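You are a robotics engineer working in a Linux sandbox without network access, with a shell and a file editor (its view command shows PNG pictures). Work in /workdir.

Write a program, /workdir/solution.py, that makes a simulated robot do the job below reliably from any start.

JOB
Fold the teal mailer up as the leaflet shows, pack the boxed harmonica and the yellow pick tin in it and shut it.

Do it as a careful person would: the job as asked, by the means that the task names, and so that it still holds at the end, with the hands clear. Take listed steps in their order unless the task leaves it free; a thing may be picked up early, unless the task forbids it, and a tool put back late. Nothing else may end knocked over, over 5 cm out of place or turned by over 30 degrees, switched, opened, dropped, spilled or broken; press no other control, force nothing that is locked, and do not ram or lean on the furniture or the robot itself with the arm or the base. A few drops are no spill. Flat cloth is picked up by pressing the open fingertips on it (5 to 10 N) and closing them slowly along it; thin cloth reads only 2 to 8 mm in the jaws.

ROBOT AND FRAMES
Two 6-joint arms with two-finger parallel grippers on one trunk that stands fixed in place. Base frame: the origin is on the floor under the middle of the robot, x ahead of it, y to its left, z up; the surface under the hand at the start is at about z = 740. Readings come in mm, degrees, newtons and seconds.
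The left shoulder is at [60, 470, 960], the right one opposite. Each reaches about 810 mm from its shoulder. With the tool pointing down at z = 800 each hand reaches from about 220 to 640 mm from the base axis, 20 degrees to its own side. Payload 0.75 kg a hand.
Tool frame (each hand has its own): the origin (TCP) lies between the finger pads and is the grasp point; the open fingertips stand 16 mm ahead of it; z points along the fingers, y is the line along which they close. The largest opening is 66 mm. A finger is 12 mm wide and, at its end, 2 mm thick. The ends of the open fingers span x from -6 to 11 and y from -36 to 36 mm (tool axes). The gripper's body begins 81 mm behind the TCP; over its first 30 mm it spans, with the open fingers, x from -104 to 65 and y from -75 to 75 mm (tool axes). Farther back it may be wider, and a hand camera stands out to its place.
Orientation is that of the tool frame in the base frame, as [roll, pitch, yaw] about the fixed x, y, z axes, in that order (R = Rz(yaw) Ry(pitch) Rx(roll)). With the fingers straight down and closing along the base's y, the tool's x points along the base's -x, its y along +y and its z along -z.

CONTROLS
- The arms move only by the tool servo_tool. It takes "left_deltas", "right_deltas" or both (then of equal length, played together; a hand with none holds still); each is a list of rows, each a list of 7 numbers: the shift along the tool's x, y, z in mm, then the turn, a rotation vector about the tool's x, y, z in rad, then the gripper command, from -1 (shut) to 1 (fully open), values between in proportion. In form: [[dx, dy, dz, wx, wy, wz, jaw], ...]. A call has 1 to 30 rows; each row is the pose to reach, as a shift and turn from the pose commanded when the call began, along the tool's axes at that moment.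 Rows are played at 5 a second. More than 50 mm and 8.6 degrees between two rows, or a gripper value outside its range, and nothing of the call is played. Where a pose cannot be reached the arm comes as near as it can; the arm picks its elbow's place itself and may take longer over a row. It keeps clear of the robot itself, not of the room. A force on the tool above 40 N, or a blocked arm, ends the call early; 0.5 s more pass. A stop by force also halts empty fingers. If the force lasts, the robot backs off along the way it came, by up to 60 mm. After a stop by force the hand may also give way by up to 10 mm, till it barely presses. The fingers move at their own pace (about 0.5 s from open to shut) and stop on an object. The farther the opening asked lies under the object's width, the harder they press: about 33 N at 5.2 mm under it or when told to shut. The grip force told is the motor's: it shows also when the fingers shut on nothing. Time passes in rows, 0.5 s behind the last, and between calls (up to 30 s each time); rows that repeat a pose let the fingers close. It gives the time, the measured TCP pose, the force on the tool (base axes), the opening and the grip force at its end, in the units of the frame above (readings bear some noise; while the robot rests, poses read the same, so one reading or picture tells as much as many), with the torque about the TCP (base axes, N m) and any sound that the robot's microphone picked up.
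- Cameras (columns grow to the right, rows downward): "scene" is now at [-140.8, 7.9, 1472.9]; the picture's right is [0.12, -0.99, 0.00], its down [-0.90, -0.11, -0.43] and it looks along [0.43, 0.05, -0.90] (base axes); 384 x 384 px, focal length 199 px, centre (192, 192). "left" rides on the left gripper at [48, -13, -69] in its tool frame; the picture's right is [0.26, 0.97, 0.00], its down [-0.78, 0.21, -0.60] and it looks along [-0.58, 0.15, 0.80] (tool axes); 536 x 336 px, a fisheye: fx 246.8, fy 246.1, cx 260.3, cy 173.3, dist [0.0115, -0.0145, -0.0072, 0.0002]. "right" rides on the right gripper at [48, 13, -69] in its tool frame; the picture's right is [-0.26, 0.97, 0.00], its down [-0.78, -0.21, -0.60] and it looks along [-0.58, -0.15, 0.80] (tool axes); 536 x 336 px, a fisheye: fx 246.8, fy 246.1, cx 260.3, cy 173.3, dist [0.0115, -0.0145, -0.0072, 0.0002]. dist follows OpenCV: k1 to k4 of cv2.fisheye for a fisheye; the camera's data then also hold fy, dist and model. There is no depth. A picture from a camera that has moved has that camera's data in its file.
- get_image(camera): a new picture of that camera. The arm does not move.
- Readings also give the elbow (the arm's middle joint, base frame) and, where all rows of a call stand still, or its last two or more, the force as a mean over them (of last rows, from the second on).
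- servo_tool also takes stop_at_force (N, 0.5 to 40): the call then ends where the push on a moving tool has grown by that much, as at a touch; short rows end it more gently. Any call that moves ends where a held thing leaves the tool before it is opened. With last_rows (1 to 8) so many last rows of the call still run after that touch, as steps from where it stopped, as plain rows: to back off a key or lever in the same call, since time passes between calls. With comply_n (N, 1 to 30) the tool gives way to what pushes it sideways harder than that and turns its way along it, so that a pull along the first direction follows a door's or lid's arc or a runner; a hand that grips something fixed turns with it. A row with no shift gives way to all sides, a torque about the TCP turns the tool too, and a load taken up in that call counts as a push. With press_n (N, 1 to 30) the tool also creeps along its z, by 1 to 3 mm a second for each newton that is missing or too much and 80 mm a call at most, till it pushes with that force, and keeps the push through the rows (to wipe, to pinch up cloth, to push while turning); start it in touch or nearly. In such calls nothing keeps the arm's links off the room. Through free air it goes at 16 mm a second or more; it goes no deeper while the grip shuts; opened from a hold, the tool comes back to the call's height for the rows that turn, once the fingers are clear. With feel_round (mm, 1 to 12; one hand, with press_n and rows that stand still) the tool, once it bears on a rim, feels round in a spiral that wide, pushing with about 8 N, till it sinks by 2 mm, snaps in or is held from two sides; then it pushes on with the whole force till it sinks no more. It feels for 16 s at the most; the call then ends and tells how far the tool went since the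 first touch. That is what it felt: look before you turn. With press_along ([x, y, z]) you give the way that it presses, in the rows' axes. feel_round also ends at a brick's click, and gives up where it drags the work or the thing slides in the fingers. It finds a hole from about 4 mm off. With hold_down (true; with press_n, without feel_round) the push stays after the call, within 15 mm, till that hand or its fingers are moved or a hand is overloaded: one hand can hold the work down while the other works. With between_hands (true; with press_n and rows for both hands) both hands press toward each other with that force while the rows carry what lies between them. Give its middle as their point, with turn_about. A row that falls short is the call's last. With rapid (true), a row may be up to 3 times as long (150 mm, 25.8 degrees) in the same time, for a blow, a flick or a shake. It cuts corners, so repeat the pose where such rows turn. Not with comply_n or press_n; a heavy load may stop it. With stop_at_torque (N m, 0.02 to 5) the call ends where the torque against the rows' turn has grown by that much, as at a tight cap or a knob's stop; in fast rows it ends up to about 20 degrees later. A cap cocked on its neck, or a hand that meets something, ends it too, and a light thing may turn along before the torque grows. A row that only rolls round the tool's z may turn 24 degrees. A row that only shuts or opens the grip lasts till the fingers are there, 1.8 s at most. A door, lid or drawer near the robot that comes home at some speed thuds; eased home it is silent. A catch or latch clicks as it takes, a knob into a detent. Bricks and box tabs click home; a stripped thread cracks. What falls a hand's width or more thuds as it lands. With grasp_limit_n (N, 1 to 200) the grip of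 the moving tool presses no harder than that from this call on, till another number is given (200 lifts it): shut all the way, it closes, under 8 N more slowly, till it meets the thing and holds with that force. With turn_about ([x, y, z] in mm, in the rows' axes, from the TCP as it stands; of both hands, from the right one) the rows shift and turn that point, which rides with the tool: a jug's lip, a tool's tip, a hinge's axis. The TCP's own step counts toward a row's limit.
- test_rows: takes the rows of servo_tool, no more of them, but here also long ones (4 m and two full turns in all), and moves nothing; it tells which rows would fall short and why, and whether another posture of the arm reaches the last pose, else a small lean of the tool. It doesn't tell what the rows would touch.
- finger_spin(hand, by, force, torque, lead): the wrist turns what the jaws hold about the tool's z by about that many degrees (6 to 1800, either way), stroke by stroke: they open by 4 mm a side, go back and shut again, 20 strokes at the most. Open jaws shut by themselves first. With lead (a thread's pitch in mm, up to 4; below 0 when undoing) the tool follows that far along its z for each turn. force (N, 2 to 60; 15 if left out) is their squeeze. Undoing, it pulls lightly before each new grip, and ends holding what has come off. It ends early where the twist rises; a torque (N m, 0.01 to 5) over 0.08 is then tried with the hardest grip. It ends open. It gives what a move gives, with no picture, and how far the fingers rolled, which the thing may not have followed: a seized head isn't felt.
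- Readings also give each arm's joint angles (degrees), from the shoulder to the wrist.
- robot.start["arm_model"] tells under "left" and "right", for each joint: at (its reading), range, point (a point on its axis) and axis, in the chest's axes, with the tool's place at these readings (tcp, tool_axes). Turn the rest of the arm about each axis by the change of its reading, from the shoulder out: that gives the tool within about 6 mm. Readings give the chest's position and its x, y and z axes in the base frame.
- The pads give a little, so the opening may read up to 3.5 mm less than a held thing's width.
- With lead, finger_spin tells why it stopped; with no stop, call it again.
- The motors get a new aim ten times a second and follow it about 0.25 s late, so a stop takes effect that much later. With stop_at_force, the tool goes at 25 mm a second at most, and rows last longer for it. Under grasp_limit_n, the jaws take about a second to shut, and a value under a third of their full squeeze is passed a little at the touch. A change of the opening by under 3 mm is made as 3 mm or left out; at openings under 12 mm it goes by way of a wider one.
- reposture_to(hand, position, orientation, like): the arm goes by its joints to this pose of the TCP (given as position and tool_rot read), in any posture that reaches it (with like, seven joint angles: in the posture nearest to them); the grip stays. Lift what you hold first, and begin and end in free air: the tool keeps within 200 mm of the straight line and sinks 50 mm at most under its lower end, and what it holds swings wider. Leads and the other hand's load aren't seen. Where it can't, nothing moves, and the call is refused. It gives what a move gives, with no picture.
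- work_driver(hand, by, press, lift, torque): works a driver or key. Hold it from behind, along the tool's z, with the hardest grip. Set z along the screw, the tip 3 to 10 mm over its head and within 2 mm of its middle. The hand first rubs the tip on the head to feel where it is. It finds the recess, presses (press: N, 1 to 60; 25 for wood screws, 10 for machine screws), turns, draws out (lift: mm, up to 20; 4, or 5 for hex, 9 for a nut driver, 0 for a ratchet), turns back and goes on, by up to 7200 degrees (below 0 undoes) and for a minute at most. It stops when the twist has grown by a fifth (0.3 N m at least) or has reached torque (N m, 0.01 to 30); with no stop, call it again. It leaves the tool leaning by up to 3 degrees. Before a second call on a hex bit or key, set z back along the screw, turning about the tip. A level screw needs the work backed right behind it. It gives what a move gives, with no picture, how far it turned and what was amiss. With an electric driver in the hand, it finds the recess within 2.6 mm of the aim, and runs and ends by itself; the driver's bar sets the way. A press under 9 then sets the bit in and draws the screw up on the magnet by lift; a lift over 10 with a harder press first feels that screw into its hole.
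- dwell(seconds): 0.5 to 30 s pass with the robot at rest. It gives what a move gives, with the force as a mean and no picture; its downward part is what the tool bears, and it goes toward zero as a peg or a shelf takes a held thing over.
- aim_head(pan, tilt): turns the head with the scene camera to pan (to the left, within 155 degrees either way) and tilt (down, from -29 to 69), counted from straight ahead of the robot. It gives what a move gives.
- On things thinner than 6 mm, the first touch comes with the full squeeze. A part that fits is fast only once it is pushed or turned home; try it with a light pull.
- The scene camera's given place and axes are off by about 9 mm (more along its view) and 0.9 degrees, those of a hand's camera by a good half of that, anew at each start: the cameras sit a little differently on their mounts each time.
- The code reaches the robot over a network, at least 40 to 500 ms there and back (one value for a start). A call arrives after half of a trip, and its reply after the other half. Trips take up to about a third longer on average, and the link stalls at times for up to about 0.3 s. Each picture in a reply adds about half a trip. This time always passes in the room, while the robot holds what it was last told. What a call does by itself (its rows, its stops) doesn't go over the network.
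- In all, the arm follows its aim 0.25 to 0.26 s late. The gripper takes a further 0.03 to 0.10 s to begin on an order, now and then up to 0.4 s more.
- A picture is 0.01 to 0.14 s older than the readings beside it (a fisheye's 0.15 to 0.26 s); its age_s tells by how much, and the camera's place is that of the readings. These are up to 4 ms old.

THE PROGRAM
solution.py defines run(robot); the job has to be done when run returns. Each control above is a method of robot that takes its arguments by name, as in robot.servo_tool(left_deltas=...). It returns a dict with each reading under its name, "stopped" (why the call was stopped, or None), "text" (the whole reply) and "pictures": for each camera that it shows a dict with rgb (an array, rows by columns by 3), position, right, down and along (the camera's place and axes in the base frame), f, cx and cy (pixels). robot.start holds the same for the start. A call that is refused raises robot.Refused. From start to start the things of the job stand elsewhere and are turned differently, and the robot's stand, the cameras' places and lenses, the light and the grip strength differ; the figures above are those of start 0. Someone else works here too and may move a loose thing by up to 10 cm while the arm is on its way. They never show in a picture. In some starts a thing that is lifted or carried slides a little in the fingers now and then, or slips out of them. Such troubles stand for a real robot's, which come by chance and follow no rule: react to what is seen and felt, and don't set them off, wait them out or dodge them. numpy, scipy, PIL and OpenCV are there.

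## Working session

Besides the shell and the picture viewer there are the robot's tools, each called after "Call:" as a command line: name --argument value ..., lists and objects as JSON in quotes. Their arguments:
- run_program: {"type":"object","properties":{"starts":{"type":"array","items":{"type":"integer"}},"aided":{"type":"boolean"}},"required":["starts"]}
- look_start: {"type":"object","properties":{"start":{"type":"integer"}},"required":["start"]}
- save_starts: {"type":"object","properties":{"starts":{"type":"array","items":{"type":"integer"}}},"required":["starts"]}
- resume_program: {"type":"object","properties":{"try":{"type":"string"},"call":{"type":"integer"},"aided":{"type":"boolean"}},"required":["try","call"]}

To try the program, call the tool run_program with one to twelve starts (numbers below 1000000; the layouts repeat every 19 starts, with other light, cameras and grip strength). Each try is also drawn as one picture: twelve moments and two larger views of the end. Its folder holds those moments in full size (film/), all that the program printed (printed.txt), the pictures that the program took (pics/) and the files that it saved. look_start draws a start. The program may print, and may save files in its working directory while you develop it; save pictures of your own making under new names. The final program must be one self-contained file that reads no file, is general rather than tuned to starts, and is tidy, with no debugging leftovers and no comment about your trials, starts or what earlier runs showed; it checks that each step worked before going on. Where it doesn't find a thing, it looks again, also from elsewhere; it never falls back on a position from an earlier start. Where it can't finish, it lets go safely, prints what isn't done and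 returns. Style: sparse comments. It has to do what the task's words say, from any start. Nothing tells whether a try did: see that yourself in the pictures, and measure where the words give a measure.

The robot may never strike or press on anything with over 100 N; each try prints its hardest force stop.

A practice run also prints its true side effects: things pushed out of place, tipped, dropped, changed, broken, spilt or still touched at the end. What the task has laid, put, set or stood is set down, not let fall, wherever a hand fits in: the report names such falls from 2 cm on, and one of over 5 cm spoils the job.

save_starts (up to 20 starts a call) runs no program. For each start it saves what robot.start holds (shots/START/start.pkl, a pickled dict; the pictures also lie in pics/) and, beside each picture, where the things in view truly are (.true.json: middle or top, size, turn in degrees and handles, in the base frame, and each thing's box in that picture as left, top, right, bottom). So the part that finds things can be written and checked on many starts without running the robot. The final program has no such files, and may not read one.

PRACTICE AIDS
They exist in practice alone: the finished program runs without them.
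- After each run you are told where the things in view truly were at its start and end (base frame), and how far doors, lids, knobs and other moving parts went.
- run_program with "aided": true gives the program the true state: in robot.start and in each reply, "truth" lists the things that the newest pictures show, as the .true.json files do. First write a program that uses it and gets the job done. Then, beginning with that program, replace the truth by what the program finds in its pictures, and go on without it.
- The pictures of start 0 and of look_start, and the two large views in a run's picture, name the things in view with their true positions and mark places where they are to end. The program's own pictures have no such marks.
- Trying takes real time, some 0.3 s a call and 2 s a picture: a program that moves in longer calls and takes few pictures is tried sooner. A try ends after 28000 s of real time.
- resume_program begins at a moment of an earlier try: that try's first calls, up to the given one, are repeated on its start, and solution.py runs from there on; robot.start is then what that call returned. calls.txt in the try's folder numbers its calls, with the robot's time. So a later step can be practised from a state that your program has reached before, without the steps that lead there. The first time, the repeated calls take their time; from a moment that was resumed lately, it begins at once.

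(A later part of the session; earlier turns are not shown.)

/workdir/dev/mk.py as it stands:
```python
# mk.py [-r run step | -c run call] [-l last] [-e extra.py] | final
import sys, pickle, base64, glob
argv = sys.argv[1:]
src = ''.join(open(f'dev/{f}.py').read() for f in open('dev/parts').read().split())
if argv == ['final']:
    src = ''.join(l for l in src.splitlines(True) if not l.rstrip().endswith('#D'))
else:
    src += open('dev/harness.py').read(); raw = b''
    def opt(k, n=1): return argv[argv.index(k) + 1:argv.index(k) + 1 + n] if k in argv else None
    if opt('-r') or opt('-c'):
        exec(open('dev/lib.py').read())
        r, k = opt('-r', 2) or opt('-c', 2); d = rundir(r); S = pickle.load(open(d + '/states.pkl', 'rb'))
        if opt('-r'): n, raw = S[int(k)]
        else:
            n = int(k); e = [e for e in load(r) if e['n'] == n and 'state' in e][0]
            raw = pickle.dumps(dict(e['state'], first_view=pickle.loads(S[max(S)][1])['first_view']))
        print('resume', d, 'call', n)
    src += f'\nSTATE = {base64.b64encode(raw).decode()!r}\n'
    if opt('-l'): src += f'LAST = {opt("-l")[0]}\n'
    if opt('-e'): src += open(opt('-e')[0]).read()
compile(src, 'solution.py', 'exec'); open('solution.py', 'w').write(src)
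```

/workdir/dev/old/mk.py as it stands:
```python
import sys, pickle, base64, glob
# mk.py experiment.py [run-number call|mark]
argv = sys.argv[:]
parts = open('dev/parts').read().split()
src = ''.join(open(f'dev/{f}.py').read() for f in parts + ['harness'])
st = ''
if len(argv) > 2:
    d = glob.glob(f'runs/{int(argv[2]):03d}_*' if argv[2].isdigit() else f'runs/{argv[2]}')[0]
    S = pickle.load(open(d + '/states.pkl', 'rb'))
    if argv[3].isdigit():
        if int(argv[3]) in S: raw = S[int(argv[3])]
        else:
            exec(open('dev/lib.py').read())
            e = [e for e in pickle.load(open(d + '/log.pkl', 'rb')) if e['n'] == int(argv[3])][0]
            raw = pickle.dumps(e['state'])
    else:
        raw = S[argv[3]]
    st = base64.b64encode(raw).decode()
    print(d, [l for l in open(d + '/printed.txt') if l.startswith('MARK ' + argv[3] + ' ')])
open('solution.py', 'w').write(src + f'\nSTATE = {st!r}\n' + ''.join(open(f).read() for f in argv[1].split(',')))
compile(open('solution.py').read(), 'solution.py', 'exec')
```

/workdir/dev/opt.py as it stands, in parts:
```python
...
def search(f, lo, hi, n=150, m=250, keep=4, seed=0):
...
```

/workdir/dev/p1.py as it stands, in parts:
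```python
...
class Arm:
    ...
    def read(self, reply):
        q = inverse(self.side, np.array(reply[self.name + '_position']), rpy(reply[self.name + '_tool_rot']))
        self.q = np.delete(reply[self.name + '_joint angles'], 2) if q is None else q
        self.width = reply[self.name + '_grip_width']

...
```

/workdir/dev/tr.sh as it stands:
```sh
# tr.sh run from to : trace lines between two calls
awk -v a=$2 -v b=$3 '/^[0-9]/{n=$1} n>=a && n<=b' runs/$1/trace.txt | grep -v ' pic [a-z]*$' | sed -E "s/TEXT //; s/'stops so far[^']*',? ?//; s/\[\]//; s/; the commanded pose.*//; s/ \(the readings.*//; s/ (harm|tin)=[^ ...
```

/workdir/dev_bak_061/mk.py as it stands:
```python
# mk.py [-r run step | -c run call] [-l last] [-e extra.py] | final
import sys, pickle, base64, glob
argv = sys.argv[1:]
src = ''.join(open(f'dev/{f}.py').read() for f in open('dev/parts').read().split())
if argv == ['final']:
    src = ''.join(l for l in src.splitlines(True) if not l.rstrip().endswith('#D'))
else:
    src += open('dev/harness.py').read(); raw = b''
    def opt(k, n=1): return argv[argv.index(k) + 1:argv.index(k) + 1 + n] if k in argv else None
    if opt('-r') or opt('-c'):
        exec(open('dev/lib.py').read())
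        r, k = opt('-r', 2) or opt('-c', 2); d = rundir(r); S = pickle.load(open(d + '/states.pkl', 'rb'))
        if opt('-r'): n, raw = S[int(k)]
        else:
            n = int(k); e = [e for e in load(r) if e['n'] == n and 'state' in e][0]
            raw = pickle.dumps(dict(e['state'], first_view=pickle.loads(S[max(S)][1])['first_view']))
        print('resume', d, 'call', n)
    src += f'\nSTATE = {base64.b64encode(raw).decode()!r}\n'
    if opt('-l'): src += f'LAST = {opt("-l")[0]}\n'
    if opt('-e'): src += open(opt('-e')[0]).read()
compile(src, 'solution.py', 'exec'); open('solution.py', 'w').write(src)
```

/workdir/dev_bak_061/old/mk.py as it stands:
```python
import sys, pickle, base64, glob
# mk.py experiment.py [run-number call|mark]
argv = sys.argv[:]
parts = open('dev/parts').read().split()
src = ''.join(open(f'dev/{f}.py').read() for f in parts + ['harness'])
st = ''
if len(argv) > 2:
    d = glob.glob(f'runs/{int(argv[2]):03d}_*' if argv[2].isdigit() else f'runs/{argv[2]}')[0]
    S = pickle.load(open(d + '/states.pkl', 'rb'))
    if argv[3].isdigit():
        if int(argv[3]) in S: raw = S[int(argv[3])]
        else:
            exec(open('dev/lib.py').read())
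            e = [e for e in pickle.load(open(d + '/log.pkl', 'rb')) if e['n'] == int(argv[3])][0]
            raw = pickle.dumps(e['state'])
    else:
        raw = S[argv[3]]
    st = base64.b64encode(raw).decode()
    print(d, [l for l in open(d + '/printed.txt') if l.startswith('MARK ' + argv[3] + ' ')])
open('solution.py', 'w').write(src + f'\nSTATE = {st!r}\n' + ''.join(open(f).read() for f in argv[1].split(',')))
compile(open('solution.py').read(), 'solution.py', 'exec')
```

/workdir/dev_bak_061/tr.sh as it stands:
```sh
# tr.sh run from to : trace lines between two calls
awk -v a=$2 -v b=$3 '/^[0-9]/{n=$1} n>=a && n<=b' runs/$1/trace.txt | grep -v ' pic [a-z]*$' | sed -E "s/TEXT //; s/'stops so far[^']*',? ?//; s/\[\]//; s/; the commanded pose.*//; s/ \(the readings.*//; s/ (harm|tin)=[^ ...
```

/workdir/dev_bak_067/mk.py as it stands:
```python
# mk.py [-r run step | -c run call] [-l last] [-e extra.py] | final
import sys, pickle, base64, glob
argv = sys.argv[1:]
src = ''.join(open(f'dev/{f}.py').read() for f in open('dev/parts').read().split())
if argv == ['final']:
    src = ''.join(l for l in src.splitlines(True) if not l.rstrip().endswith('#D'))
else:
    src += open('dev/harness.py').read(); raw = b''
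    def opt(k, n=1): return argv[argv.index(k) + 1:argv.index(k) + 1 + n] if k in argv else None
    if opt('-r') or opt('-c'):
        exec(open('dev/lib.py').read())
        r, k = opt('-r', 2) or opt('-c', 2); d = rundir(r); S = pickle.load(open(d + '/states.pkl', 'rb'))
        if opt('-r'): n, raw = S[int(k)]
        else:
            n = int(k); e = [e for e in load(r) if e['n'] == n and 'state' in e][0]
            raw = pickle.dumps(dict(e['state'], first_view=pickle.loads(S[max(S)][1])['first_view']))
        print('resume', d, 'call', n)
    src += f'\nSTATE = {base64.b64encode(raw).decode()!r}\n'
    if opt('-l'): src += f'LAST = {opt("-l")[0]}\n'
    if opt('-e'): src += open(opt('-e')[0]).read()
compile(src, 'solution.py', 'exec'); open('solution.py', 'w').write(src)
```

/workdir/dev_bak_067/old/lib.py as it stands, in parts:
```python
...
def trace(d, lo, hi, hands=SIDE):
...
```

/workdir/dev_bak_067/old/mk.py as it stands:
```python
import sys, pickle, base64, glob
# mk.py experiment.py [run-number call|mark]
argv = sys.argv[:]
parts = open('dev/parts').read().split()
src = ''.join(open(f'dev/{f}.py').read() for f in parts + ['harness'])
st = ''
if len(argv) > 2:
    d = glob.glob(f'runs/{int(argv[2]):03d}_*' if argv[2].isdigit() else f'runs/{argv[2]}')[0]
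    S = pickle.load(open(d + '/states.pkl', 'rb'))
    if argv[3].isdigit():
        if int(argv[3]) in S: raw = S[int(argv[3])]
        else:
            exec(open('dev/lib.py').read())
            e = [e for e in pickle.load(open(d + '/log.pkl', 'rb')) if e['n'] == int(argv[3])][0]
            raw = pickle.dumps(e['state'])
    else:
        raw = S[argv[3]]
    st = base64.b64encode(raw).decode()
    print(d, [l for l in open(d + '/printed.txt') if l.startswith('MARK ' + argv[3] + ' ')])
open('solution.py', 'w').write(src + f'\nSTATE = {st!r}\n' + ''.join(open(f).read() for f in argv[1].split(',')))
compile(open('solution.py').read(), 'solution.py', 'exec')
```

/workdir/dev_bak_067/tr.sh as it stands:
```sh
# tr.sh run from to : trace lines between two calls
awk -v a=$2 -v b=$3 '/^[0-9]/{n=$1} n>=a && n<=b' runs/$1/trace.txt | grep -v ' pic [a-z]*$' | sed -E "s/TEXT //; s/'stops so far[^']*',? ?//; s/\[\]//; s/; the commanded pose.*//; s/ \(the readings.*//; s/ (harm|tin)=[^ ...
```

Call:
run_program --starts '[58,59,60,61,62,69]' --aided true

```text
start 58: the program ran to its end; ended at 1290 s after 575 calls; force stops 0; side effects: none; picture: runs/083_start58/film.png
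truly, at the start (base frame, mm): teal mailer middle [297.0, -37.0, 741.0], turned -82.0 degrees; boxed harmonica middle [413.0, 382.0, 750.0], turned 81.0 degrees; teal mailer inside top [301.0, -36.0, 743.0], turned -82.0 degrees; yellow pick tin middle [335.0, -280.0, 748.0], turned -90.0 degrees; teal mailer right outer wall middle [314.0, -154.0, 741.0], turned to -0.0 degrees (shut 90.0, open 0.0); teal mailer right back ear middle [395.0, -132.0, 741.0], turned to 0.0 degrees (shut 90.0, open 0.0); teal mailer right wall top middle [319.0, -188.0, 741.0], turned to 0.0 degrees (shut 90.0, open 0.0); teal mailer back wall middle [381.0, -25.0, 741.0], turned to -0.0 degrees (shut 90.0, open 0.0); teal mailer right inner wall middle [324.0, -221.0, 741.0], turned to 0.0 degrees (shut 90.0, open 0.0); teal mailer right front ear middle [231.0, -156.0, 741.0], turned to -0.0 degrees (shut 90.0, open 0.0); teal mailer front wall middle [215.0, -49.0, 741.0], turned to 0.0 degrees (shut 90.0, open 0.0); teal mailer left wall top middle [276.0, 115.0, 741.0], turned to 0.0 degrees (shut 90.0, open 0.0); teal mailer left inner wall middle [271.0, 148.0, 741.0], turned to 0.0 degrees (shut 90.0, open 0.0); teal mailer left back ear middle [364.0, 82.0, 741.0], turned to 0.0 degrees (shut 90.0, open 0.0); teal mailer right lid wing middle [477.0, -111.0, 741.0], turned to 0.0 degrees (shut 90.0, open 0.0); teal mailer left outer wall middle [280.0, 81.0, 741.0], turned to -0.0 degrees (shut 90.0, open 0.0)
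truly, at the end (base frame, mm): teal mailer right wall top middle [253.0, -104.0, 802.0], turned to 90.7 degrees (shut 90.0, open 0.0); teal mailer right outer wall middle [251.0, -107.0, 772.0], turned to 89.5 degrees (shut 90.0, open 0.0); teal mailer right lid wing middle [259.0, -96.0, 778.0], turned to 94.0 degrees (shut 90.0, open 0.0); teal mailer right inner wall middle [255.0, -101.0, 772.0], turned to 88.6 degrees (shut 90.0, open 0.0); teal mailer left wall top middle [340.0, 43.0, 802.0], turned to 93.2 degrees (shut 90.0, open 0.0); teal mailer back wall middle [342.0, -58.0, 772.0], turned to 91.1 degrees (shut 90.0, open 0.0); teal mailer lid middle [297.0, -31.0, 800.0], turned to 91.5 degrees (shut 90.0, open 0.0); teal mailer left outer wall middle [342.0, 45.0, 772.0], turned to 89.6 degrees (shut 90.0, open 0.0); teal mailer left inner wall middle [338.0, 39.0, 772.0], turned to 86.1 degrees (shut 90.0, open 0.0); orange t-shirt middle [556.0, -435.0, 776.0], its own corners (two of the hem, then the upper outer ends) [[560.0, -514.0, 745.0], [552.0, -442.0, 745.0], [654.0, -386.0, 745.0], [479.0, -490.0, 745.0]], the middle of its top edge [578.0, -351.0, 749.0], 20% lying open; shirt basket middle [565.0, -438.0, 785.0], turned 0.0 degrees; teal mailer front wall middle [250.0, -3.0, 772.0], turned to 89.2 degrees (shut 90.0, open 0.0)
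truly, parts that move: teal mailer right outer wall turns from 90 (shut) to 0 (open) degrees: -0 at the start, -1.4 to 90.5 on the way, 89.5 at the end; teal mailer right back ear turns from 90 (shut) to 0 (open) degrees: 0 at the start, -23.9 to 150.5 on the way, 89.5 at the end; teal mailer right wall top turns from 90 (shut) to 0 (open) degrees: 0 at the start, 0 to 98.6 on the way, 90.7 at the end; teal mailer back wall turns from 90 (shut) to 0 (open) degrees: -0 at the start, -0 to 146.5 on the way, 91.1 at the end; teal mailer right inner wall turns from 90 (shut) to 0 (open) degrees: 0 at the start, 0 to 109.4 on the way, 88.6 at the end; teal mailer right front ear turns from 90 (shut) to 0 (open) degrees: -0 at the start, -34.5 to 147.9 on the way, 89.5 at the end; teal mailer front wall turns from 90 (shut) to 0 (open) degrees: 0 at the start, 0 to 148.5 on the way, 89.2 at the end; teal mailer left wall top turns from 90 (shut) to 0 (open) degrees: 0 at the start, 0 to 99.4 on the way, 93.2 at the end
pried front -1
pried front -1
pried front 9
pried left back ear 22
END

start 59: the program ran to its end; ended at 1214 s after 505 calls; force stops 0; side effects: none; picture: runs/083_start59/film.png
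truly, at the start (base frame, mm): teal mailer middle [242.0, -18.0, 741.0], turned -93.0 degrees; boxed harmonica middle [350.0, 326.0, 750.0], turned 125.0 degrees; teal mailer inside top [246.0, -18.0, 743.0], turned -93.0 degrees; yellow pick tin middle [285.0, -280.0, 748.0], turned -90.0 degrees; teal mailer left back ear middle [330.0, 86.0, 741.0], turned to 0.0 degrees (shut 90.0, open 0.0); teal mailer left wall top middle [250.0, 134.0, 741.0], turned to 0.0 degrees (shut 90.0, open 0.0); teal mailer left inner wall middle [251.0, 168.0, 741.0], turned to 0.0 degrees (shut 90.0, open 0.0); teal mailer left outer wall middle [248.0, 101.0, 741.0], turned to -0.0 degrees (shut 90.0, open 0.0); teal mailer left lid wing middle [413.0, 72.0, 741.0], turned to 0.0 degrees (shut 90.0, open 0.0); teal mailer right back ear middle [319.0, -131.0, 741.0], turned to 0.0 degrees (shut 90.0, open 0.0); teal mailer back wall middle [326.0, -23.0, 741.0], turned to -0.0 degrees (shut 90.0, open 0.0); teal mailer left front ear middle [165.0, 94.0, 741.0], turned to -0.0 degrees (shut 90.0, open 0.0); teal mailer right outer wall middle [236.0, -137.0, 741.0], turned to -0.0 degrees (shut 90.0, open 0.0); teal mailer right wall top middle [234.0, -171.0, 741.0], turned to 0.0 degrees (shut 90.0, open 0.0); teal mailer right inner wall middle [232.0, -204.0, 741.0], turned to 0.0 degrees (shut 90.0, open 0.0); teal mailer right lid wing middle [403.0, -126.0, 741.0], turned to 0.0 degrees (shut 90.0, open 0.0)
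truly, at the end (base frame, mm): teal mailer right wall top middle [260.0, -105.0, 802.0], turned to 93.7 degrees (shut 90.0, open 0.0); teal mailer right outer wall middle [258.0, -108.0, 772.0], turned to 89.6 degrees (shut 90.0, open 0.0); teal mailer right lid wing middle [265.0, -97.0, 778.0], turned to 93.9 degrees (shut 90.0, open 0.0); teal mailer right inner wall middle [262.0, -102.0, 772.0], turned to 85.6 degrees (shut 90.0, open 0.0); orange t-shirt middle [506.0, -435.0, 776.0], its own corners (two of the hem, then the upper outer ends) [[510.0, -514.0, 745.0], [502.0, -442.0, 745.0], [604.0, -386.0, 745.0], [429.0, -490.0, 745.0]], the middle of its top edge [528.0, -351.0, 749.0], 20% lying open; teal mailer left wall top middle [346.0, 42.0, 803.0], turned to 87.0 degrees (shut 90.0, open 0.0); teal mailer back wall middle [348.0, -58.0, 772.0], turned to 91.2 degrees (shut 90.0, open 0.0); teal mailer lid middle [303.0, -32.0, 800.0], turned to 91.3 degrees (shut 90.0, open 0.0); shirt basket middle [515.0, -438.0, 785.0], turned 0.0 degrees; teal mailer left outer wall middle [348.0, 45.0, 772.0], turned to 89.6 degrees (shut 90.0, open 0.0); teal mailer left inner wall middle [344.0, 39.0, 773.0], turned to 92.3 degrees (shut 90.0, open 0.0); teal mailer front wall middle [256.0, -4.0, 772.0], turned to 89.2 degrees (shut 90.0, open 0.0)
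truly, parts that move: teal mailer left back ear turns from 90 (shut) to 0 (open) degrees: 0 at the start, -22.4 to 145 on the way, 89.5 at the end; teal mailer left wall top turns from 90 (shut) to 0 (open) degrees: 0 at the start, 0 to 99.3 on the way, 87 at the end; teal mailer left inner wall turns from 90 (shut) to 0 (open) degrees: 0 at the start, 0 to 108.4 on the way, 92.3 at the end; teal mailer left outer wall turns from 90 (shut) to 0 (open) degrees: -0 at the start, -0 to 90.4 on the way, 89.6 at the end; teal mailer left lid wing turns from 90 (shut) to 0 (open) degrees: 0 at the start, -1.1 to 160.9 on the way, 93.8 at the end; teal mailer right back ear turns from 90 (shut) to 0 (open) degrees: 0 at the start, -30.5 to 152.9 on the way, 89.5 at the end; teal mailer back wall turns from 90 (shut) to 0 (open) degrees: -0 at the start, -0 to 146 on the way, 91.2 at the end; teal mailer left front ear turns from 90 (shut) to 0 (open) degrees: -0 at the start, -32.7 to 140 on the way, 89.5 at the end
pried front 11
pried right back ear 20
END

start 60: the program ran to its end; ended at 1259 s after 655 calls; force stops 0; side effects: none; picture: runs/083_start60/film.png
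truly, at the start (base frame, mm): teal mailer middle [369.0, 18.0, 741.0], turned -56.0 degrees; boxed harmonica middle [437.0, 308.0, 750.0], turned -117.0 degrees; teal mailer inside top [372.0, 20.0, 743.0], turned -56.0 degrees; yellow pick tin middle [335.0, -280.0, 748.0], turned -90.0 degrees; teal mailer left outer wall middle [302.0, 116.0, 741.0], turned to -0.0 degrees (shut 90.0, open 0.0); teal mailer left wall top middle [283.0, 144.0, 741.0], turned to 0.0 degrees (shut 90.0, open 0.0); teal mailer front wall middle [299.0, -29.0, 741.0], turned to 0.0 degrees (shut 90.0, open 0.0); teal mailer left back ear middle [376.0, 154.0, 741.0], turned to 0.0 degrees (shut 90.0, open 0.0); teal mailer left inner wall middle [264.0, 172.0, 741.0], turned to 0.0 degrees (shut 90.0, open 0.0); teal mailer right front ear middle [361.0, -119.0, 741.0], turned to -0.0 degrees (shut 90.0, open 0.0); teal mailer left front ear middle [239.0, 61.0, 741.0], turned to -0.0 degrees (shut 90.0, open 0.0); teal mailer back wall middle [438.0, 65.0, 741.0], turned to -0.0 degrees (shut 90.0, open 0.0); teal mailer left lid wing middle [451.0, 193.0, 741.0], turned to 0.0 degrees (shut 90.0, open 0.0); teal mailer right outer wall middle [435.0, -81.0, 741.0], turned to -0.0 degrees (shut 90.0, open 0.0); teal mailer right wall top middle [454.0, -109.0, 741.0], turned to 0.0 degrees (shut 90.0, open 0.0); teal mailer lid middle [507.0, 111.0, 741.0], turned to -0.0 degrees (shut 90.0, open 0.0)
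truly, at the end (base frame, mm): teal mailer middle [299.0, -31.0, 741.0], turned -119.0 degrees; boxed harmonica middle [457.0, 318.0, 757.0], turned -82.0 degrees; teal mailer inside top [302.0, -33.0, 743.0], turned -119.0 degrees; yellow pick tin middle [335.0, -280.0, 748.0], turned -90.0 degrees; teal mailer right lid wing middle [302.0, -119.0, 859.0], turned to 95.5 degrees (shut 90.0, open 0.0); teal mailer tuck flap middle [352.0, -61.0, 923.0], turned to 56.8 degrees (shut 90.0, open 0.0); teal mailer lid middle [357.0, -63.0, 853.0], turned to -13.7 degrees (shut 90.0, open 0.0); teal mailer right wall top middle [258.0, -106.0, 802.0], turned to 92.5 degrees (shut 90.0, open 0.0); teal mailer right outer wall middle [256.0, -109.0, 772.0], turned to 89.5 degrees (shut 90.0, open 0.0); teal mailer right inner wall middle [259.0, -103.0, 772.0], turned to 86.8 degrees (shut 90.0, open 0.0); teal mailer left wall top middle [340.0, 43.0, 802.0], turned to 92.9 degrees (shut 90.0, open 0.0); teal mailer left lid wing middle [374.0, 13.0, 859.0], turned to 94.5 degrees (shut 90.0, open 0.0); teal mailer back wall middle [346.0, -57.0, 772.0], turned to 89.8 degrees (shut 90.0, open 0.0); teal mailer left outer wall middle [341.0, 46.0, 772.0], turned to 89.6 degrees (shut 90.0, open 0.0); teal mailer left inner wall middle [338.0, 40.0, 772.0], turned to 86.4 degrees (shut 90.0, open 0.0); orange t-shirt middle [556.0, -435.0, 776.0], its own corners (two of the hem, then the upper outer ends) [[560.0, -514.0, 745.0], [552.0, -442.0, 745.0], [654.0, -386.0, 745.0], [479.0, -490.0, 745.0]], the middle of its top edge [578.0, -351.0, 749.0], 20% lying open
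truly, parts that move: teal mailer left outer wall turns from 90 (shut) to 0 (open) degrees: -0 at the start, -0.2 to 90.4 on the way, 89.6 at the end; teal mailer left wall top turns from 90 (shut) to 0 (open) degrees: 0 at the start, 0 to 99.3 on the way, 92.9 at the end; teal mailer front wall turns from 90 (shut) to 0 (open) degrees: 0 at the start, 0 to 146.8 on the way, 89.5 at the end; teal mailer left back ear turns from 90 (shut) to 0 (open) degrees: 0 at the start, -30.6 to 148.6 on the way, 89.5 at the end; teal mailer left inner wall turns from 90 (shut) to 0 (open) degrees: 0 at the start, 0 to 108.9 on the way, 86.4 at the end; teal mailer right front ear turns from 90 (shut) to 0 (open) degrees: -0 at the start, -27.9 to 150.1 on the way, 89.5 at the end; teal mailer left front ear turns from 90 (shut) to 0 (open) degrees: -0 at the start, -27.9 to 141 on the way, 89.5 at the end; teal mailer back wall turns from 90 (shut) to 0 (open) degrees: -0 at the start, -0 to 145.6 on the way, 89.8 at the end
pried front 9
pried left back ear 25
Trying to pack the harmonica: the harmonica is not to be seen
 at call 443
Trying to pack the harmonica: the harmonica is not to be seen
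 at call 483
Trying to pack the harmonica: the harmonica is not to be seen
 at call 523
Trying to pack the harmonica: the harmonica is not to be seen
 at call 563
Trying to pack the harmonica: the harmonica is not to be seen
 at call 603
Trying to pack the harmonica: the harmonica is not to be seen
 at call 643
GAVE UP 10

start 61: the program ran to its end; ended at 1506 s after 860 calls; force stops 0; side effects: none; picture: runs/083_start61/film.png
truly, at the start (base frame, mm): teal mailer middle [334.0, 8.0, 741.0], turned -81.0 degrees; boxed harmonica middle [427.0, 414.0, 750.0], turned -150.0 degrees; teal mailer inside top [338.0, 9.0, 743.0], turned -81.0 degrees; yellow pick tin middle [335.0, -280.0, 748.0], turned -90.0 degrees; teal mailer left inner wall middle [306.0, 192.0, 741.0], turned to 0.0 degrees (shut 90.0, open 0.0); teal mailer left back ear middle [399.0, 128.0, 741.0], turned to 0.0 degrees (shut 90.0, open 0.0); teal mailer left wall top middle [311.0, 159.0, 741.0], turned to 0.0 degrees (shut 90.0, open 0.0); teal mailer left outer wall middle [316.0, 126.0, 741.0], turned to -0.0 degrees (shut 90.0, open 0.0); teal mailer left lid wing middle [484.0, 132.0, 741.0], turned to 0.0 degrees (shut 90.0, open 0.0); teal mailer right outer wall middle [352.0, -109.0, 741.0], turned to -0.0 degrees (shut 90.0, open 0.0); teal mailer right wall top middle [358.0, -143.0, 741.0], turned to 0.0 degrees (shut 90.0, open 0.0); teal mailer right front ear middle [269.0, -111.0, 741.0], turned to -0.0 degrees (shut 90.0, open 0.0); teal mailer right inner wall middle [363.0, -176.0, 741.0], turned to 0.0 degrees (shut 90.0, open 0.0); teal mailer right back ear middle [432.0, -86.0, 741.0], turned to 0.0 degrees (shut 90.0, open 0.0);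 teal mailer left front ear middle [236.0, 103.0, 741.0], turned to -0.0 degrees (shut 90.0, open 0.0); teal mailer back wall middle [417.0, 21.0, 741.0], turned to -0.0 degrees (shut 90.0, open 0.0)
truly, at the end (base frame, mm): teal mailer middle [281.0, -29.0, 741.0], turned -121.0 degrees; boxed harmonica middle [308.0, -52.0, 753.0], turned -121.0 degrees; teal mailer inside top [284.0, -31.0, 743.0], turned -121.0 degrees; yellow pick tin middle [278.0, -21.0, 751.0], turned -94.0 degrees; teal mailer right lid wing middle [270.0, -110.0, 855.0], turned to 94.7 degrees (shut 90.0, open 0.0); teal mailer tuck flap middle [306.0, -44.0, 912.0], turned to 78.3 degrees (shut 90.0, open 0.0); teal mailer lid middle [328.0, -57.0, 854.0], turned to 0.7 degrees (shut 90.0, open 0.0); teal mailer right wall top middle [237.0, -101.0, 802.0], turned to 93.7 degrees (shut 90.0, open 0.0); teal mailer left lid wing middle [348.0, 19.0, 855.0], turned to 93.9 degrees (shut 90.0, open 0.0); teal mailer right outer wall middle [235.0, -104.0, 772.0], turned to 89.6 degrees (shut 90.0, open 0.0); teal mailer right inner wall middle [239.0, -98.0, 772.0], turned to 85.6 degrees (shut 90.0, open 0.0); teal mailer left wall top middle [325.0, 44.0, 803.0], turned to 88.7 degrees (shut 90.0, open 0.0); teal mailer back wall middle [327.0, -57.0, 772.0], turned to 89.0 degrees (shut 90.0, open 0.0); teal mailer left outer wall middle [327.0, 47.0, 772.0], turned to 89.5 degrees (shut 90.0, open 0.0); teal mailer left inner wall middle [323.0, 41.0, 773.0], turned to 90.6 degrees (shut 90.0, open 0.0); orange t-shirt middle [556.0, -435.0, 776.0], its own corners (two of the hem, then the upper outer ends) [[560.0, -514.0, 745.0], [552.0, -442.0, 745.0], [654.0, -386.0, 745.0], [479.0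, -490.0, 745.0]], the middle of its top edge [578.0, -351.0, 749.0], 20% lying open
truly, parts that move: teal mailer left inner wall turns from 90 (shut) to 0 (open) degrees: 0 at the start, 0 to 108 on the way, 90.6 at the end; teal mailer left back ear turns from 90 (shut) to 0 (open) degrees: 0 at the start, -29.9 to 146.4 on the way, 89.5 at the end; teal mailer left wall top turns from 90 (shut) to 0 (open) degrees: 0 at the start, 0 to 99.4 on the way, 88.7 at the end; teal mailer left outer wall turns from 90 (shut) to 0 (open) degrees: -0 at the start, -0.7 to 90.4 on the way, 89.5 at the end; teal mailer left lid wing turns from 90 (shut) to 0 (open) degrees: 0 at the start, -0.7 to 162.5 on the way, 93.9 at the end; teal mailer right outer wall turns from 90 (shut) to 0 (open) degrees: -0 at the start, -0.4 to 90.5 on the way, 89.6 at the end; teal mailer right wall top turns from 90 (shut) to 0 (open) degrees: 0 at the start, 0 to 95.2 on the way, 93.7 at the end; teal mailer right front ear turns from 90 (shut) to 0 (open) degrees: -0 at the start, -29.9 to 144.7 on the way, 89.5 at the end
pried front 3
pried front 11
pried left back ear 19
Trying to shut the lid: the lid does not stay shut
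 at call 573
Trying to shut the lid: the lid does not stay shut
 at call 619
Trying to shut the lid: the side wall has slid in the jaws
 at call 649
Trying to shut the lid: the lid has caught
 at call 708
Trying to shut the lid: the lid does not stay shut
 at call 778
Trying to shut the lid: the lid does not stay shut
 at call 848
GAVE UP 12

start 62: the program ran to its end; ended at 1058 s after 525 calls; force stops 0; side effects: none; picture: runs/083_start62/film.png
truly, at the start (base frame, mm): teal mailer middle [349.0, -68.0, 741.0], turned -124.0 degrees; boxed harmonica middle [449.0, 317.0, 750.0], turned -4.0 degrees; teal mailer inside top [353.0, -70.0, 743.0], turned -124.0 degrees; yellow pick tin middle [335.0, -280.0, 748.0], turned -90.0 degrees; teal mailer right back ear middle [357.0, -204.0, 741.0], turned to 0.0 degrees (shut 90.0, open 0.0); teal mailer left front ear middle [342.0, 68.0, 741.0], turned to -0.0 degrees (shut 90.0, open 0.0); teal mailer right lid wing middle [431.0, -244.0, 741.0], turned to 0.0 degrees (shut 90.0, open 0.0); teal mailer right outer wall middle [282.0, -166.0, 741.0], turned to -0.0 degrees (shut 90.0, open 0.0); teal mailer right wall top middle [263.0, -194.0, 741.0], turned to 0.0 degrees (shut 90.0, open 0.0); teal mailer back wall middle [419.0, -115.0, 741.0], turned to -0.0 degrees (shut 90.0, open 0.0); teal mailer right inner wall middle [245.0, -222.0, 741.0], turned to 0.0 degrees (shut 90.0, open 0.0); teal mailer left wall top middle [435.0, 59.0, 741.0], turned to 0.0 degrees (shut 90.0, open 0.0); teal mailer left outer wall middle [416.0, 31.0, 741.0], turned to -0.0 degrees (shut 90.0, open 0.0); teal mailer left inner wall middle [454.0, 86.0, 741.0], turned to 0.0 degrees (shut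 90.0, open 0.0); teal mailer lid middle [487.0, -161.0, 741.0], turned to -0.0 degrees (shut 90.0, open 0.0); teal mailer front wall middle [280.0, -21.0, 741.0], turned to 0.0 degrees (shut 90.0, open 0.0)
truly, at the end (base frame, mm): teal mailer right wall top middle [252.0, -106.0, 802.0], turned to 93.6 degrees (shut 90.0, open 0.0); teal mailer right outer wall middle [250.0, -109.0, 772.0], turned to 89.6 degrees (shut 90.0, open 0.0); teal mailer right lid wing middle [258.0, -98.0, 778.0], turned to 95.0 degrees (shut 90.0, open 0.0); teal mailer right inner wall middle [254.0, -103.0, 772.0], turned to 85.7 degrees (shut 90.0, open 0.0); teal mailer left wall top middle [337.0, 42.0, 803.0], turned to 90.3 degrees (shut 90.0, open 0.0); teal mailer back wall middle [340.0, -58.0, 772.0], turned to 91.2 degrees (shut 90.0, open 0.0); teal mailer lid middle [295.0, -32.0, 800.0], turned to 91.3 degrees (shut 90.0, open 0.0); teal mailer left outer wall middle [338.0, 45.0, 772.0], turned to 89.5 degrees (shut 90.0, open 0.0); teal mailer left inner wall middle [335.0, 39.0, 772.0], turned to 89.0 degrees (shut 90.0, open 0.0); orange t-shirt middle [556.0, -435.0, 776.0], its own corners (two of the hem, then the upper outer ends) [[560.0, -514.0, 745.0], [552.0, -442.0, 745.0], [654.0, -386.0, 745.0], [479.0, -490.0, 745.0]], the middle of its top edge [578.0, -351.0, 749.0], 20% lying open; shirt basket middle [565.0, -438.0, 785.0], turned 0.0 degrees; teal mailer front wall middle [248.0, -5.0, 772.0], turned to 89.2 degrees (shut 90.0, open 0.0)
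truly, parts that move: teal mailer right back ear turns from 90 (shut) to 0 (open) degrees: 0 at the start, -30.5 to 155.3 on the way, 89.5 at the end; teal mailer left front ear turns from 90 (shut) to 0 (open) degrees: -0 at the start, -29.7 to 143.8 on the way, 89.5 at the end; teal mailer right lid wing turns from 90 (shut) to 0 (open) degrees: 0 at the start, -1 to 162.2 on the way, 95 at the end; teal mailer right outer wall turns from 90 (shut) to 0 (open) degrees: -0 at the start, -0 to 90.5 on the way, 89.6 at the end; teal mailer right wall top turns from 90 (shut) to 0 (open) degrees: 0 at the start, 0 to 97.5 on the way, 93.6 at the end; teal mailer back wall turns from 90 (shut) to 0 (open) degrees: -0 at the start, -0 to 146.1 on the way, 91.2 at the end; teal mailer right inner wall turns from 90 (shut) to 0 (open) degrees: 0 at the start, 0 to 110.6 on the way, 85.7 at the end; teal mailer left wall top turns from 90 (shut) to 0 (open) degrees: 0 at the start, 0 to 99.3 on the way, 90.3 at the end
pried front 10
pried right back ear 24
END

start 69: the program ran to its end; ended at 1080 s after 506 calls; force stops 0; side effects: none; picture: runs/083_start69/film.png
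truly, at the start (base frame, mm): teal mailer middle [342.0, -42.0, 741.0], turned -57.0 degrees; boxed harmonica middle [428.0, 423.0, 750.0], turned 67.0 degrees; teal mailer inside top [345.0, -40.0, 743.0], turned -57.0 degrees; yellow pick tin middle [335.0, -280.0, 748.0], turned -90.0 degrees; teal mailer front wall middle [271.0, -88.0, 741.0], turned to 0.0 degrees (shut 90.0, open 0.0); teal mailer right front ear middle [330.0, -178.0, 741.0], turned to -0.0 degrees (shut 90.0, open 0.0); teal mailer right outer wall middle [406.0, -143.0, 741.0], turned to -0.0 degrees (shut 90.0, open 0.0); teal mailer right wall top middle [424.0, -171.0, 741.0], turned to 0.0 degrees (shut 90.0, open 0.0); teal mailer back wall middle [413.0, 3.0, 741.0], turned to -0.0 degrees (shut 90.0, open 0.0); teal mailer right back ear middle [470.0, -89.0, 741.0], turned to 0.0 degrees (shut 90.0, open 0.0); teal mailer right inner wall middle [442.0, -199.0, 741.0], turned to 0.0 degrees (shut 90.0, open 0.0); teal mailer left front ear middle [214.0, 4.0, 741.0], turned to -0.0 degrees (shut 90.0, open 0.0); teal mailer left lid wing middle [429.0, 131.0, 741.0], turned to 0.0 degrees (shut 90.0, open 0.0); teal mailer left outer wall middle [278.0, 58.0, 741.0], turned to -0.0 degrees (shut 90.0, open 0.0); teal mailer left back ear middle [353.0, 93.0, 741.0], turned to 0.0 degrees (shut 90.0, open 0.0); teal mailer left wall top middle [259.0, 86.0, 741.0], turned to 0.0 degrees (shut 90.0, open 0.0)
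truly, at the end (base frame, mm): teal mailer right wall top middle [253.0, -106.0, 802.0], turned to 94.4 degrees (shut 90.0, open 0.0); teal mailer right outer wall middle [251.0, -109.0, 772.0], turned to 89.6 degrees (shut 90.0, open 0.0); teal mailer right lid wing middle [260.0, -97.0, 778.0], turned to 96.1 degrees (shut 90.0, open 0.0); teal mailer right inner wall middle [255.0, -102.0, 772.0], turned to 84.9 degrees (shut 90.0, open 0.0); teal mailer left wall top middle [342.0, 40.0, 803.0], turned to 89.8 degrees (shut 90.0, open 0.0); teal mailer back wall middle [343.0, -60.0, 772.0], turned to 91.1 degrees (shut 90.0, open 0.0); teal mailer lid middle [298.0, -33.0, 800.0], turned to 91.5 degrees (shut 90.0, open 0.0); teal mailer left outer wall middle [344.0, 43.0, 772.0], turned to 89.5 degrees (shut 90.0, open 0.0); teal mailer left inner wall middle [340.0, 37.0, 773.0], turned to 89.5 degrees (shut 90.0, open 0.0); orange t-shirt middle [556.0, -435.0, 776.0], its own corners (two of the hem, then the upper outer ends) [[560.0, -514.0, 745.0], [552.0, -442.0, 745.0], [654.0, -386.0, 745.0], [479.0, -490.0, 745.0]], the middle of its top edge [578.0, -351.0, 749.0], 20% lying open; shirt basket middle [565.0, -438.0, 785.0], turned 0.0 degrees; teal mailer front wall middle [251.0, -5.0, 772.0], turned to 89.3 degrees (shut 90.0, open 0.0)
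truly, parts that move: teal mailer front wall turns from 90 (shut) to 0 (open) degrees: 0 at the start, 0 to 147.2 on the way, 89.3 at the end; teal mailer right front ear turns from 90 (shut) to 0 (open) degrees: -0 at the start, -28.5 to 146.2 on the way, 89.5 at the end; teal mailer right outer wall turns from 90 (shut) to 0 (open) degrees: -0 at the start, -0 to 90.5 on the way, 89.6 at the end; teal mailer right wall top turns from 90 (shut) to 0 (open) degrees: 0 at the start, 0 to 98.6 on the way, 94.4 at the end; teal mailer back wall turns from 90 (shut) to 0 (open) degrees: -0 at the start, -0 to 147.1 on the way, 91.1 at the end; teal mailer right back ear turns from 90 (shut) to 0 (open) degrees: 0 at the start, -25.7 to 155 on the way, 89.5 at the end; teal mailer right inner wall turns from 90 (shut) to 0 (open) degrees: 0 at the start, 0 to 110.7 on the way, 84.9 at the end; teal mailer left front ear turns from 90 (shut) to 0 (open) degrees: -0 at the start, -28.5 to 149.4 on the way, 89.5 at the end
pried front 12
pried left back ear 21
END
```

```bash
cd /workdir; python3 dev/mk.py final; python3 - <<'E'
import glob,re,numpy as np
for f in sorted(glob.glob('runs/083*/trace.txt')):
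    t=open(f).read()
    print(f[5:16],[l[:90] for l in t.split('\n') if 'TROUBLE' in l])
    if '== 12' not in t: continue
    L=[l for l in t.split('== 12')[1].split('\n') if (' shut_lid:' in l or 'tuck_in' in l) and re.search(r' l\d+:',l)]
    out=[];lid=tuck=None
    for l in L[3:16]:
        m=re.search(r'lid=(-?\d+)',l); lid=m[1] if m else lid
        m=re.search(r'tuck=(-?\d+)',l); tuck=m[1] if m else tuck
        e=re.search(r' e(\S+)',l)
        out.append(f'{lid}/{tuck}:{e[1].split(",")[2]}' if e else '-')
    print('   ',*out)
E
```

```text
083_start58 []
    -12/63:-1 8/72:-1 22/84:1 31/96:1 33/100:1 40/108:0 44/113:3 48/118:4 54/118:4 59/116:4 65/113:3 65/104:0 91/88:0
083_start59 []
    -12/61:1 6/71:1 20/84:3 30/95:3 34/99:3 40/106:2 46/114:1 50/117:2 52/118:3 56/117:5 61/113:6 62/106:1 91/88:-1
083_start60 ['   # TROUBLE the harmonica is not to be seen', '   # TROUBLE the harmonica is not to be seen', '   # TROUBLE the harmonica is not to be seen', '   # TROUBLE the harmonica is not to be seen', '   # TROUBLE the harmonica is not to be seen', '   # TROUBLE the harmonica is not to be seen']
083_start61 ['   # TROUBLE the lid does not stay shut', '   # TROUBLE the lid does not stay shut', '   # TROUBLE the side wall has slid in the jaws', '   # TROUBLE the lid has caught', '   # TROUBLE the lid does not stay shut', '   # TROUBLE the lid does not stay shut']
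    -18/75:3 -11/58:-1 -6/87:5 2/125:2 5/123:5 -5/68:-7 -5/68:-6 -5/68:-6 -5/71:-6 -6/81:-7 -6/88:-7 -10/88:-4 -5/148:-15
083_start62 []
    -11/60:3 7/70:3 20/84:4 30/94:3 32/97:6 40/104:5 45/110:5 51/114:5 54/114:6 59/114:6 63/110:6 64/105:1 91/88:-1
083_start69 []
    -13/63:0 7/72:0 21/85:2 32/96:1 34/100:1 41/110:-1 45/116:0 47/120:2 51/119:4 60/119:2 66/113:2 66/104:0 92/88:0
```

```bash
cd /workdir; grep -n 'harm=' runs/083_start60/trace.txt | sed -E 's/ (B|F|L..?|R..?|lid|tuck|tin|BASKET)=[^ ]*//g' | cut -c1-170 | head -20; grep '==' runs/083_start60/trace.txt | head -5; echo; N=$(grep '== 7' runs/083_start61/trace.txt | grep -o '[0-9]*)' | tr -d ')'); bash dev/tr.sh 083_start61 $N $((N+40)) | cut -c1-150
```

```text
2:1 calibrate:866 pic scene box=369/18/34/0/0 harm=437/308/750/-117/0
173:136 bend:1156 l19:50,108,38 e-3,-2,2 w2.2 box=388/-9/10/3/1 harm=471/318/750/-94/0
174:137 bend:1157 l30:30,107,32 w3.1 box=373/2/-1/0/0 harm=478/318/750/-86/0
176:139 bend:1158 l30:49,111,35 w1.9 box=377/-1/1/10/5 harm=457/318/757/-82/90
== 0 find the mailer (after call 0)
== 1 raise the front wall (after call 31)
== 2 raise the back wall (after call 106)
== 3 fold the left ears in (after call 146)
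== 4 fold the right ears in (after call 184)

   # see 1 far16 141/166-6 390,-32,19 jump -1,5,1 err 1,7,1
   # see 1 far48 141/166-6 390,-32,19 jump -1,5,1 err 1,7,1
   # see 1 far48 141/166-7 390,-32,19 jump -1,5,1 err 1,7,1 *F=90(90) *B=89(89)
   # see 1 far125 141/166-6 390,-32,19 jump -1,5,1 err 1,7,1
   # see 1 far125 141/166-7 390,-32,19 jump -1,5,1 err 1,7,1 *F=90(90) *B=89(89)
== 7 bend the tuck flap (after call 368)
369 take:988 l13:47,323,241 e0,-1,1 w66.0
370 take:995 r15:-58,36,37 e1,0,-1 w2.1 box=378/-12/-10/1/0
371 take:999 r3:-53,-25,37 e1,1,-1 w2.1 box=379/-12/-11/1/0
372 fold_tuck:1330 l8:-22,158,138 e-2,-2,-2 w66.0
   # see 1 far16 155/155-0 380,-7,-11 jump 0,-7,-1 err 1,5,0 *lid=-0(0) *tuck=1(0)
374 fold_tuck:1336 l30:54,110,217 w40.0
375 fold_tuck:1336 l1:55,108,219 e0,-1,-3 w40.0
376 fold_tuck:1337 l3:53,81,207 e-2,0,-2 w40.0
377 settle:353 l1:56,80,207 e1,-1,-2 w40.0
378 settle:353 l1:56,80,209 e1,-1,0 w40.0
379 fold_tuck:1338 l3:55,53,196 e0,-1,-1 w40.0 box=378/-12/-11/1/1
380 fold_tuck:1339 l4:57,53,196 e2,-1,-1 w2.1 lid=-1
381 fold_tuck:1341 l30:93,53,160 w2.1 B=86 box=379/-12/-11/0/0 lid=-30 tuck=103
382 fold_tuck:1341 l5:92,53,159 e2,-1,5 w2.1 box=378/-12/-11/0/0
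383 fold_tuck:1342 l10:77,53,183 e2,-1,0 w2.1 B=88 lid=-19 tuck=58
384 fold_tuck:1343 l3:78,53,184 e3,-1,1 w23.9 box=378/-12/-11/1/0 lid=-14
385 fold_tuck:1344 l4:61,108,200 e2,-1,-3 w23.9 box=378/-13/-11/1/0
386 fold_tuck:1346 l26:-19,162,139 e1,2,-1 w65.8
   # see 1 far16 150/159-2 380,-7,-11 jump 0,0,0 err 2,6,0 *lid=-15(-14) *tuck=57(58)
== 8 bend the left wing (after call 387)
388 take:988 l6:-104,279,241 e1,-4,1 w65.8
389 take:995 r7:-57,-15,37 e-2,-2,-1 w2.1 box=376/-8/-10/1/0
390 settle:353 r1:-56,-13,38 e-1,0,0 w2.1 box=377/-7/-10/1/0
391 take:999 r3:-55,-20,37 e-1,0,-1 w2.1 box=377/-7/-10/0/0
392 fold_wing:1389 l8:-18,159,139 e2,-1,-1 w65.8 box=377/-7/-10/1/0
   # see 1 far16 150/158-2 379,-2,-10 jump -1,-2,0 err 2,5,0 *Lw=-1(0)
394 turn_wing:1357 l8:84,154,173 e-1,-1,0 w39.8 box=377/-7/-10/0/0
395 turn_wing:1358 l3:77,138,146 e-1,2,-1 w39.8
396 settle:353 l1:76,137,143 e-1,2,-3 w39.8 B=89
397 settle:353 l1:78,135,145 e1,0,-1 w39.8
398 turn_wing:1359 l3:69,113,117 e0,-1,-1 w39.8
399 turn_wing:1360 l4:69,114,115 e-1,0,-3 w2.1
400 turn_wing:1362 l30:33,81,124 w2.1 Lw=85 box=377/-7/-10/1/0
401 turn_wing:1363 l11:42,99,123 e1,-1,-3 w2.1 Lw=52 box=378/-8/-11/1/1
402 turn_wing:1364 l3:42,98,124 e1,-3,-2 w23.9 Lw=42 box=378/-8/-11/1/0
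403 turn_wing:1365 l4:30,120,176 e2,-1,1 w23.9
404 fold_wing:1392 l17:-18,158,143 e2,-2,3 w65.8
   # see 1 far16 146/151-1 379,-3,-10 jump 0,-1,-1 err 1,5,1 *Lw=33(42)
406 fold_wing:1392 l8:-101,279,242 e1,0,2 w65.8
   # see 2 far16 323/333-4 380,-4,-10 jump 1,-2,0 err 2,4,1 *Lw=40(42)
408 fold_wing:1392 l7:-22,160,139 e0,-2,-1 w65.8
```

```bash
cd /workdir && N=$(grep '== 12' runs/083_start61/trace.txt | grep -o '[0-9]*)' | tr -d ')'); bash dev/tr.sh 083_start61 $N 625 | grep -v -E 'settle|retreat' | cut -c1-150
```

```text
539 lies_inside:1561 r24:140,-210,236 e-2,0,-4 w65.5
== 12 shut the lid (after call 539)
540 survey:950 l3:-140,297,246 e1,1,6 w65.8 r3:140,-210,236 e-2,0,-4 w65.5
   # see 2 far16 342/355-4 307,-37,-29 jump -1,1,0 err 2,4,1 *Lw=91(95) *Rw=95(95)
543 shut_lid:1619 r25:99,-59,98 e-1,1,-2 w55.6
544 shut_lid:1620 r5:73,3,49 e-1,3,1 w55.6
548 shut_lid:1621 r7:57,0,38 e3,0,-4 w55.6 box=303/-40/-30/0/0
549 shut_lid:1622 l9:-23,154,133 e-3,-6,-7 w65.8
   # see 1 far16 171/172-1 305,-35,-29 jump -2,2,0 err 2,5,1 *lid=-14(-14) *tuck=56(57)
551 tuck_in:1588 l11:60,24,239 e-5,1,-1 w55.9
552 tuck_in:1589 l3:73,18,212 e-3,1,0 w55.9 box=303/-40/-30/1/0 lid=-17 tuck=64
556 tuck_in:1594 l4:68,18,204 e-2,3,3 w55.9 box=303/-40/-30/1/0 lid=-18 tuck=75
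557 tuck_in:1594 l11:25,15,183 e-2,3,-1 w52.8 box=303/-40/-30/0/0 lid=-11 tuck=58
558 tuck_in:1594 l8:4,15,165 e1,3,5 w56.2 box=302/-40/-30/0/0 lid=-6 tuck=87
559 tuck_in:1594 l6:-6,15,139 e1,4,2 w56.2 B=90 lid=2 tuck=125
560 tuck_in:1594 l4:-15,15,134 e1,4,5 w42.9 lid=5 tuck=123
561 tuck_in:1594 l5:-20,15,107 e-3,5,-7 w42.6 lid=-5 tuck=68
562 tuck_in:1594 l3:-16,17,102 e-1,7,-6 w42.6
563 tuck_in:1594 l3:-18,13,96 e-3,5,-6 w42.6 box=302/-40/-29/0/0
564 tuck_in:1594 l3:-18,15,90 e-3,7,-6 w45.8 box=302/-40/-30/0/0 tuck=71
565 tuck_in:1594 l3:-19,15,82 e-3,6,-7 w51.7 box=302/-39/-30/1/0 lid=-6 tuck=81
566 tuck_in:1594 l3:-20,14,76 e-3,6,-7 w55.6 tuck=88
567 shut_lid:1625 l5:-33,15,80 e-6,3,-4 w65.5 box=299/-38/-30/5/5 lid=-10
568 shut_lid:1628 l11:-41,20,51 e-9,7,-15 w65.5 box=298/-38/-30/6/5 lid=-5 tuck=148
569 shut_lid:1630 l5:-30,35,134 e-3,5,-2 w65.5 box=296/-37/-30/7/7 lid=-8 tuck=72
570 shut_lid:1631 r5:102,-57,98 e2,3,-2 w55.6
571 survey:950 l27:-134,301,243 e2,4,3 w65.5 r27:148,-209,238 e0,1,-2 w65.5 box=295/-37/-30/0/0 lid=-6 tuck=71
   # see 2 far16 312/338-3 298,-34,-30 jump -6,0,0 err 3,3,0 *lid=-6(-6) tuck=74(71) Lw=91(94)
   # TROUBLE the lid does not stay shut
586 survey:950 l3:-131,300,238 e1,2,-2 w65.5 r3:153,-204,234 e-1,2,-6 w65.5
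   # see 2 far16 344/364-3 298,-34,-30 jump 0,0,0 err 3,3,0 *F=89(89) *B=91(90) *lid=-6(-6) *tuck=71(71) *Lw=92(94) *Rw=95(95)
589 survey:950 l3:-132,299,238 e1,2,-2 w65.5 r3:153,-205,234 e-2,2,-6 w65.5
   # see 2 far16 324/350-2 298,-34,-30 jump 0,0,0 err 3,3,0 *Lw=92(94) *Rw=95(95)
592 shut_lid:1619 r25:104,-58,97 e4,2,-3 w55.6
593 shut_lid:1620 r5:78,1,47 e4,1,-1 w55.6
596 shut_lid:1621 r7:56,0,39 e2,0,-3 w55.6
597 shut_lid:1622 l9:-21,161,140 e-1,1,0 w65.5 box=294/-36/-30/0/0
   # see 1 far16 144/146-0 296,-32,-29 jump -2,2,0 err 2,4,1 *lid=-5(-6) *tuck=70(71)
599 tuck_in:1588 l12:38,22,230 e-3,-1,0 w57.7
600 tuck_in:1589 l3:49,15,204 e-2,-2,1 w57.7
602 tuck_in:1594 l4:43,17,183 e-4,2,-6 w57.7 lid=-3 tuck=88
603 tuck_in:1594 l5:23,15,184 e-5,2,-5 w54.6 lid=-2 tuck=80
604 tuck_in:1594 l8:2,18,163 e-3,5,-1 w54.6 lid=0 tuck=85
605 tuck_in:1594 l6:-9,16,139 e-5,4,-4 w57.7 lid=3 tuck=125
606 tuck_in:1594 l4:-17,15,132 e-5,5,-2 w42.9 tuck=123
607 tuck_in:1594 l4:-18,14,111 e-6,5,-9 w42.9 lid=-6 tuck=80
608 tuck_in:1594 l3:-16,19,105 e-4,9,-8 w42.9
609 tuck_in:1594 l3:-18,16,96 e-6,7,-8 w42.9 box=293/-36/-30/0/0
610 tuck_in:1594 l3:-19,15,89 e-6,6,-8 w45.8
611 tuck_in:1594 l3:-19,16,82 e-6,6,-8 w50.7 tuck=82
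612 tuck_in:1594 l3:-21,16,77 e-7,6,-7 w55.6 tuck=87
613 shut_lid:1625 l6:-36,14,81 e-8,2,-3 w63.4 box=291/-35/-30/4/4 lid=-10 tuck=105
614 shut_lid:1628 l11:-44,19,49 e-12,6,-17 w66.0 box=289/-35/-30/5/5 lid=-6 tuck=149
615 shut_lid:1630 l5:-30,32,133 e-2,3,-3 w66.0 box=285/-32/-32/8/8 lid=-8 tuck=77
616 shut_lid:1631 r5:101,-55,97 e1,5,-3 w55.6
617 survey:950 l27:-129,301,241 e-1,4,1 w66.0 r27:157,-207,236 e0,1,-4 w65.5 box=284/-32/-32/0/0 lid=-6
   # see 2 far16 301/306-0 286,-28,-31 jump -10,4,-2 err 2,4,1 *lid=-8(-6) Lw=91(94)
   # TROUBLE the lid does not stay shut
```

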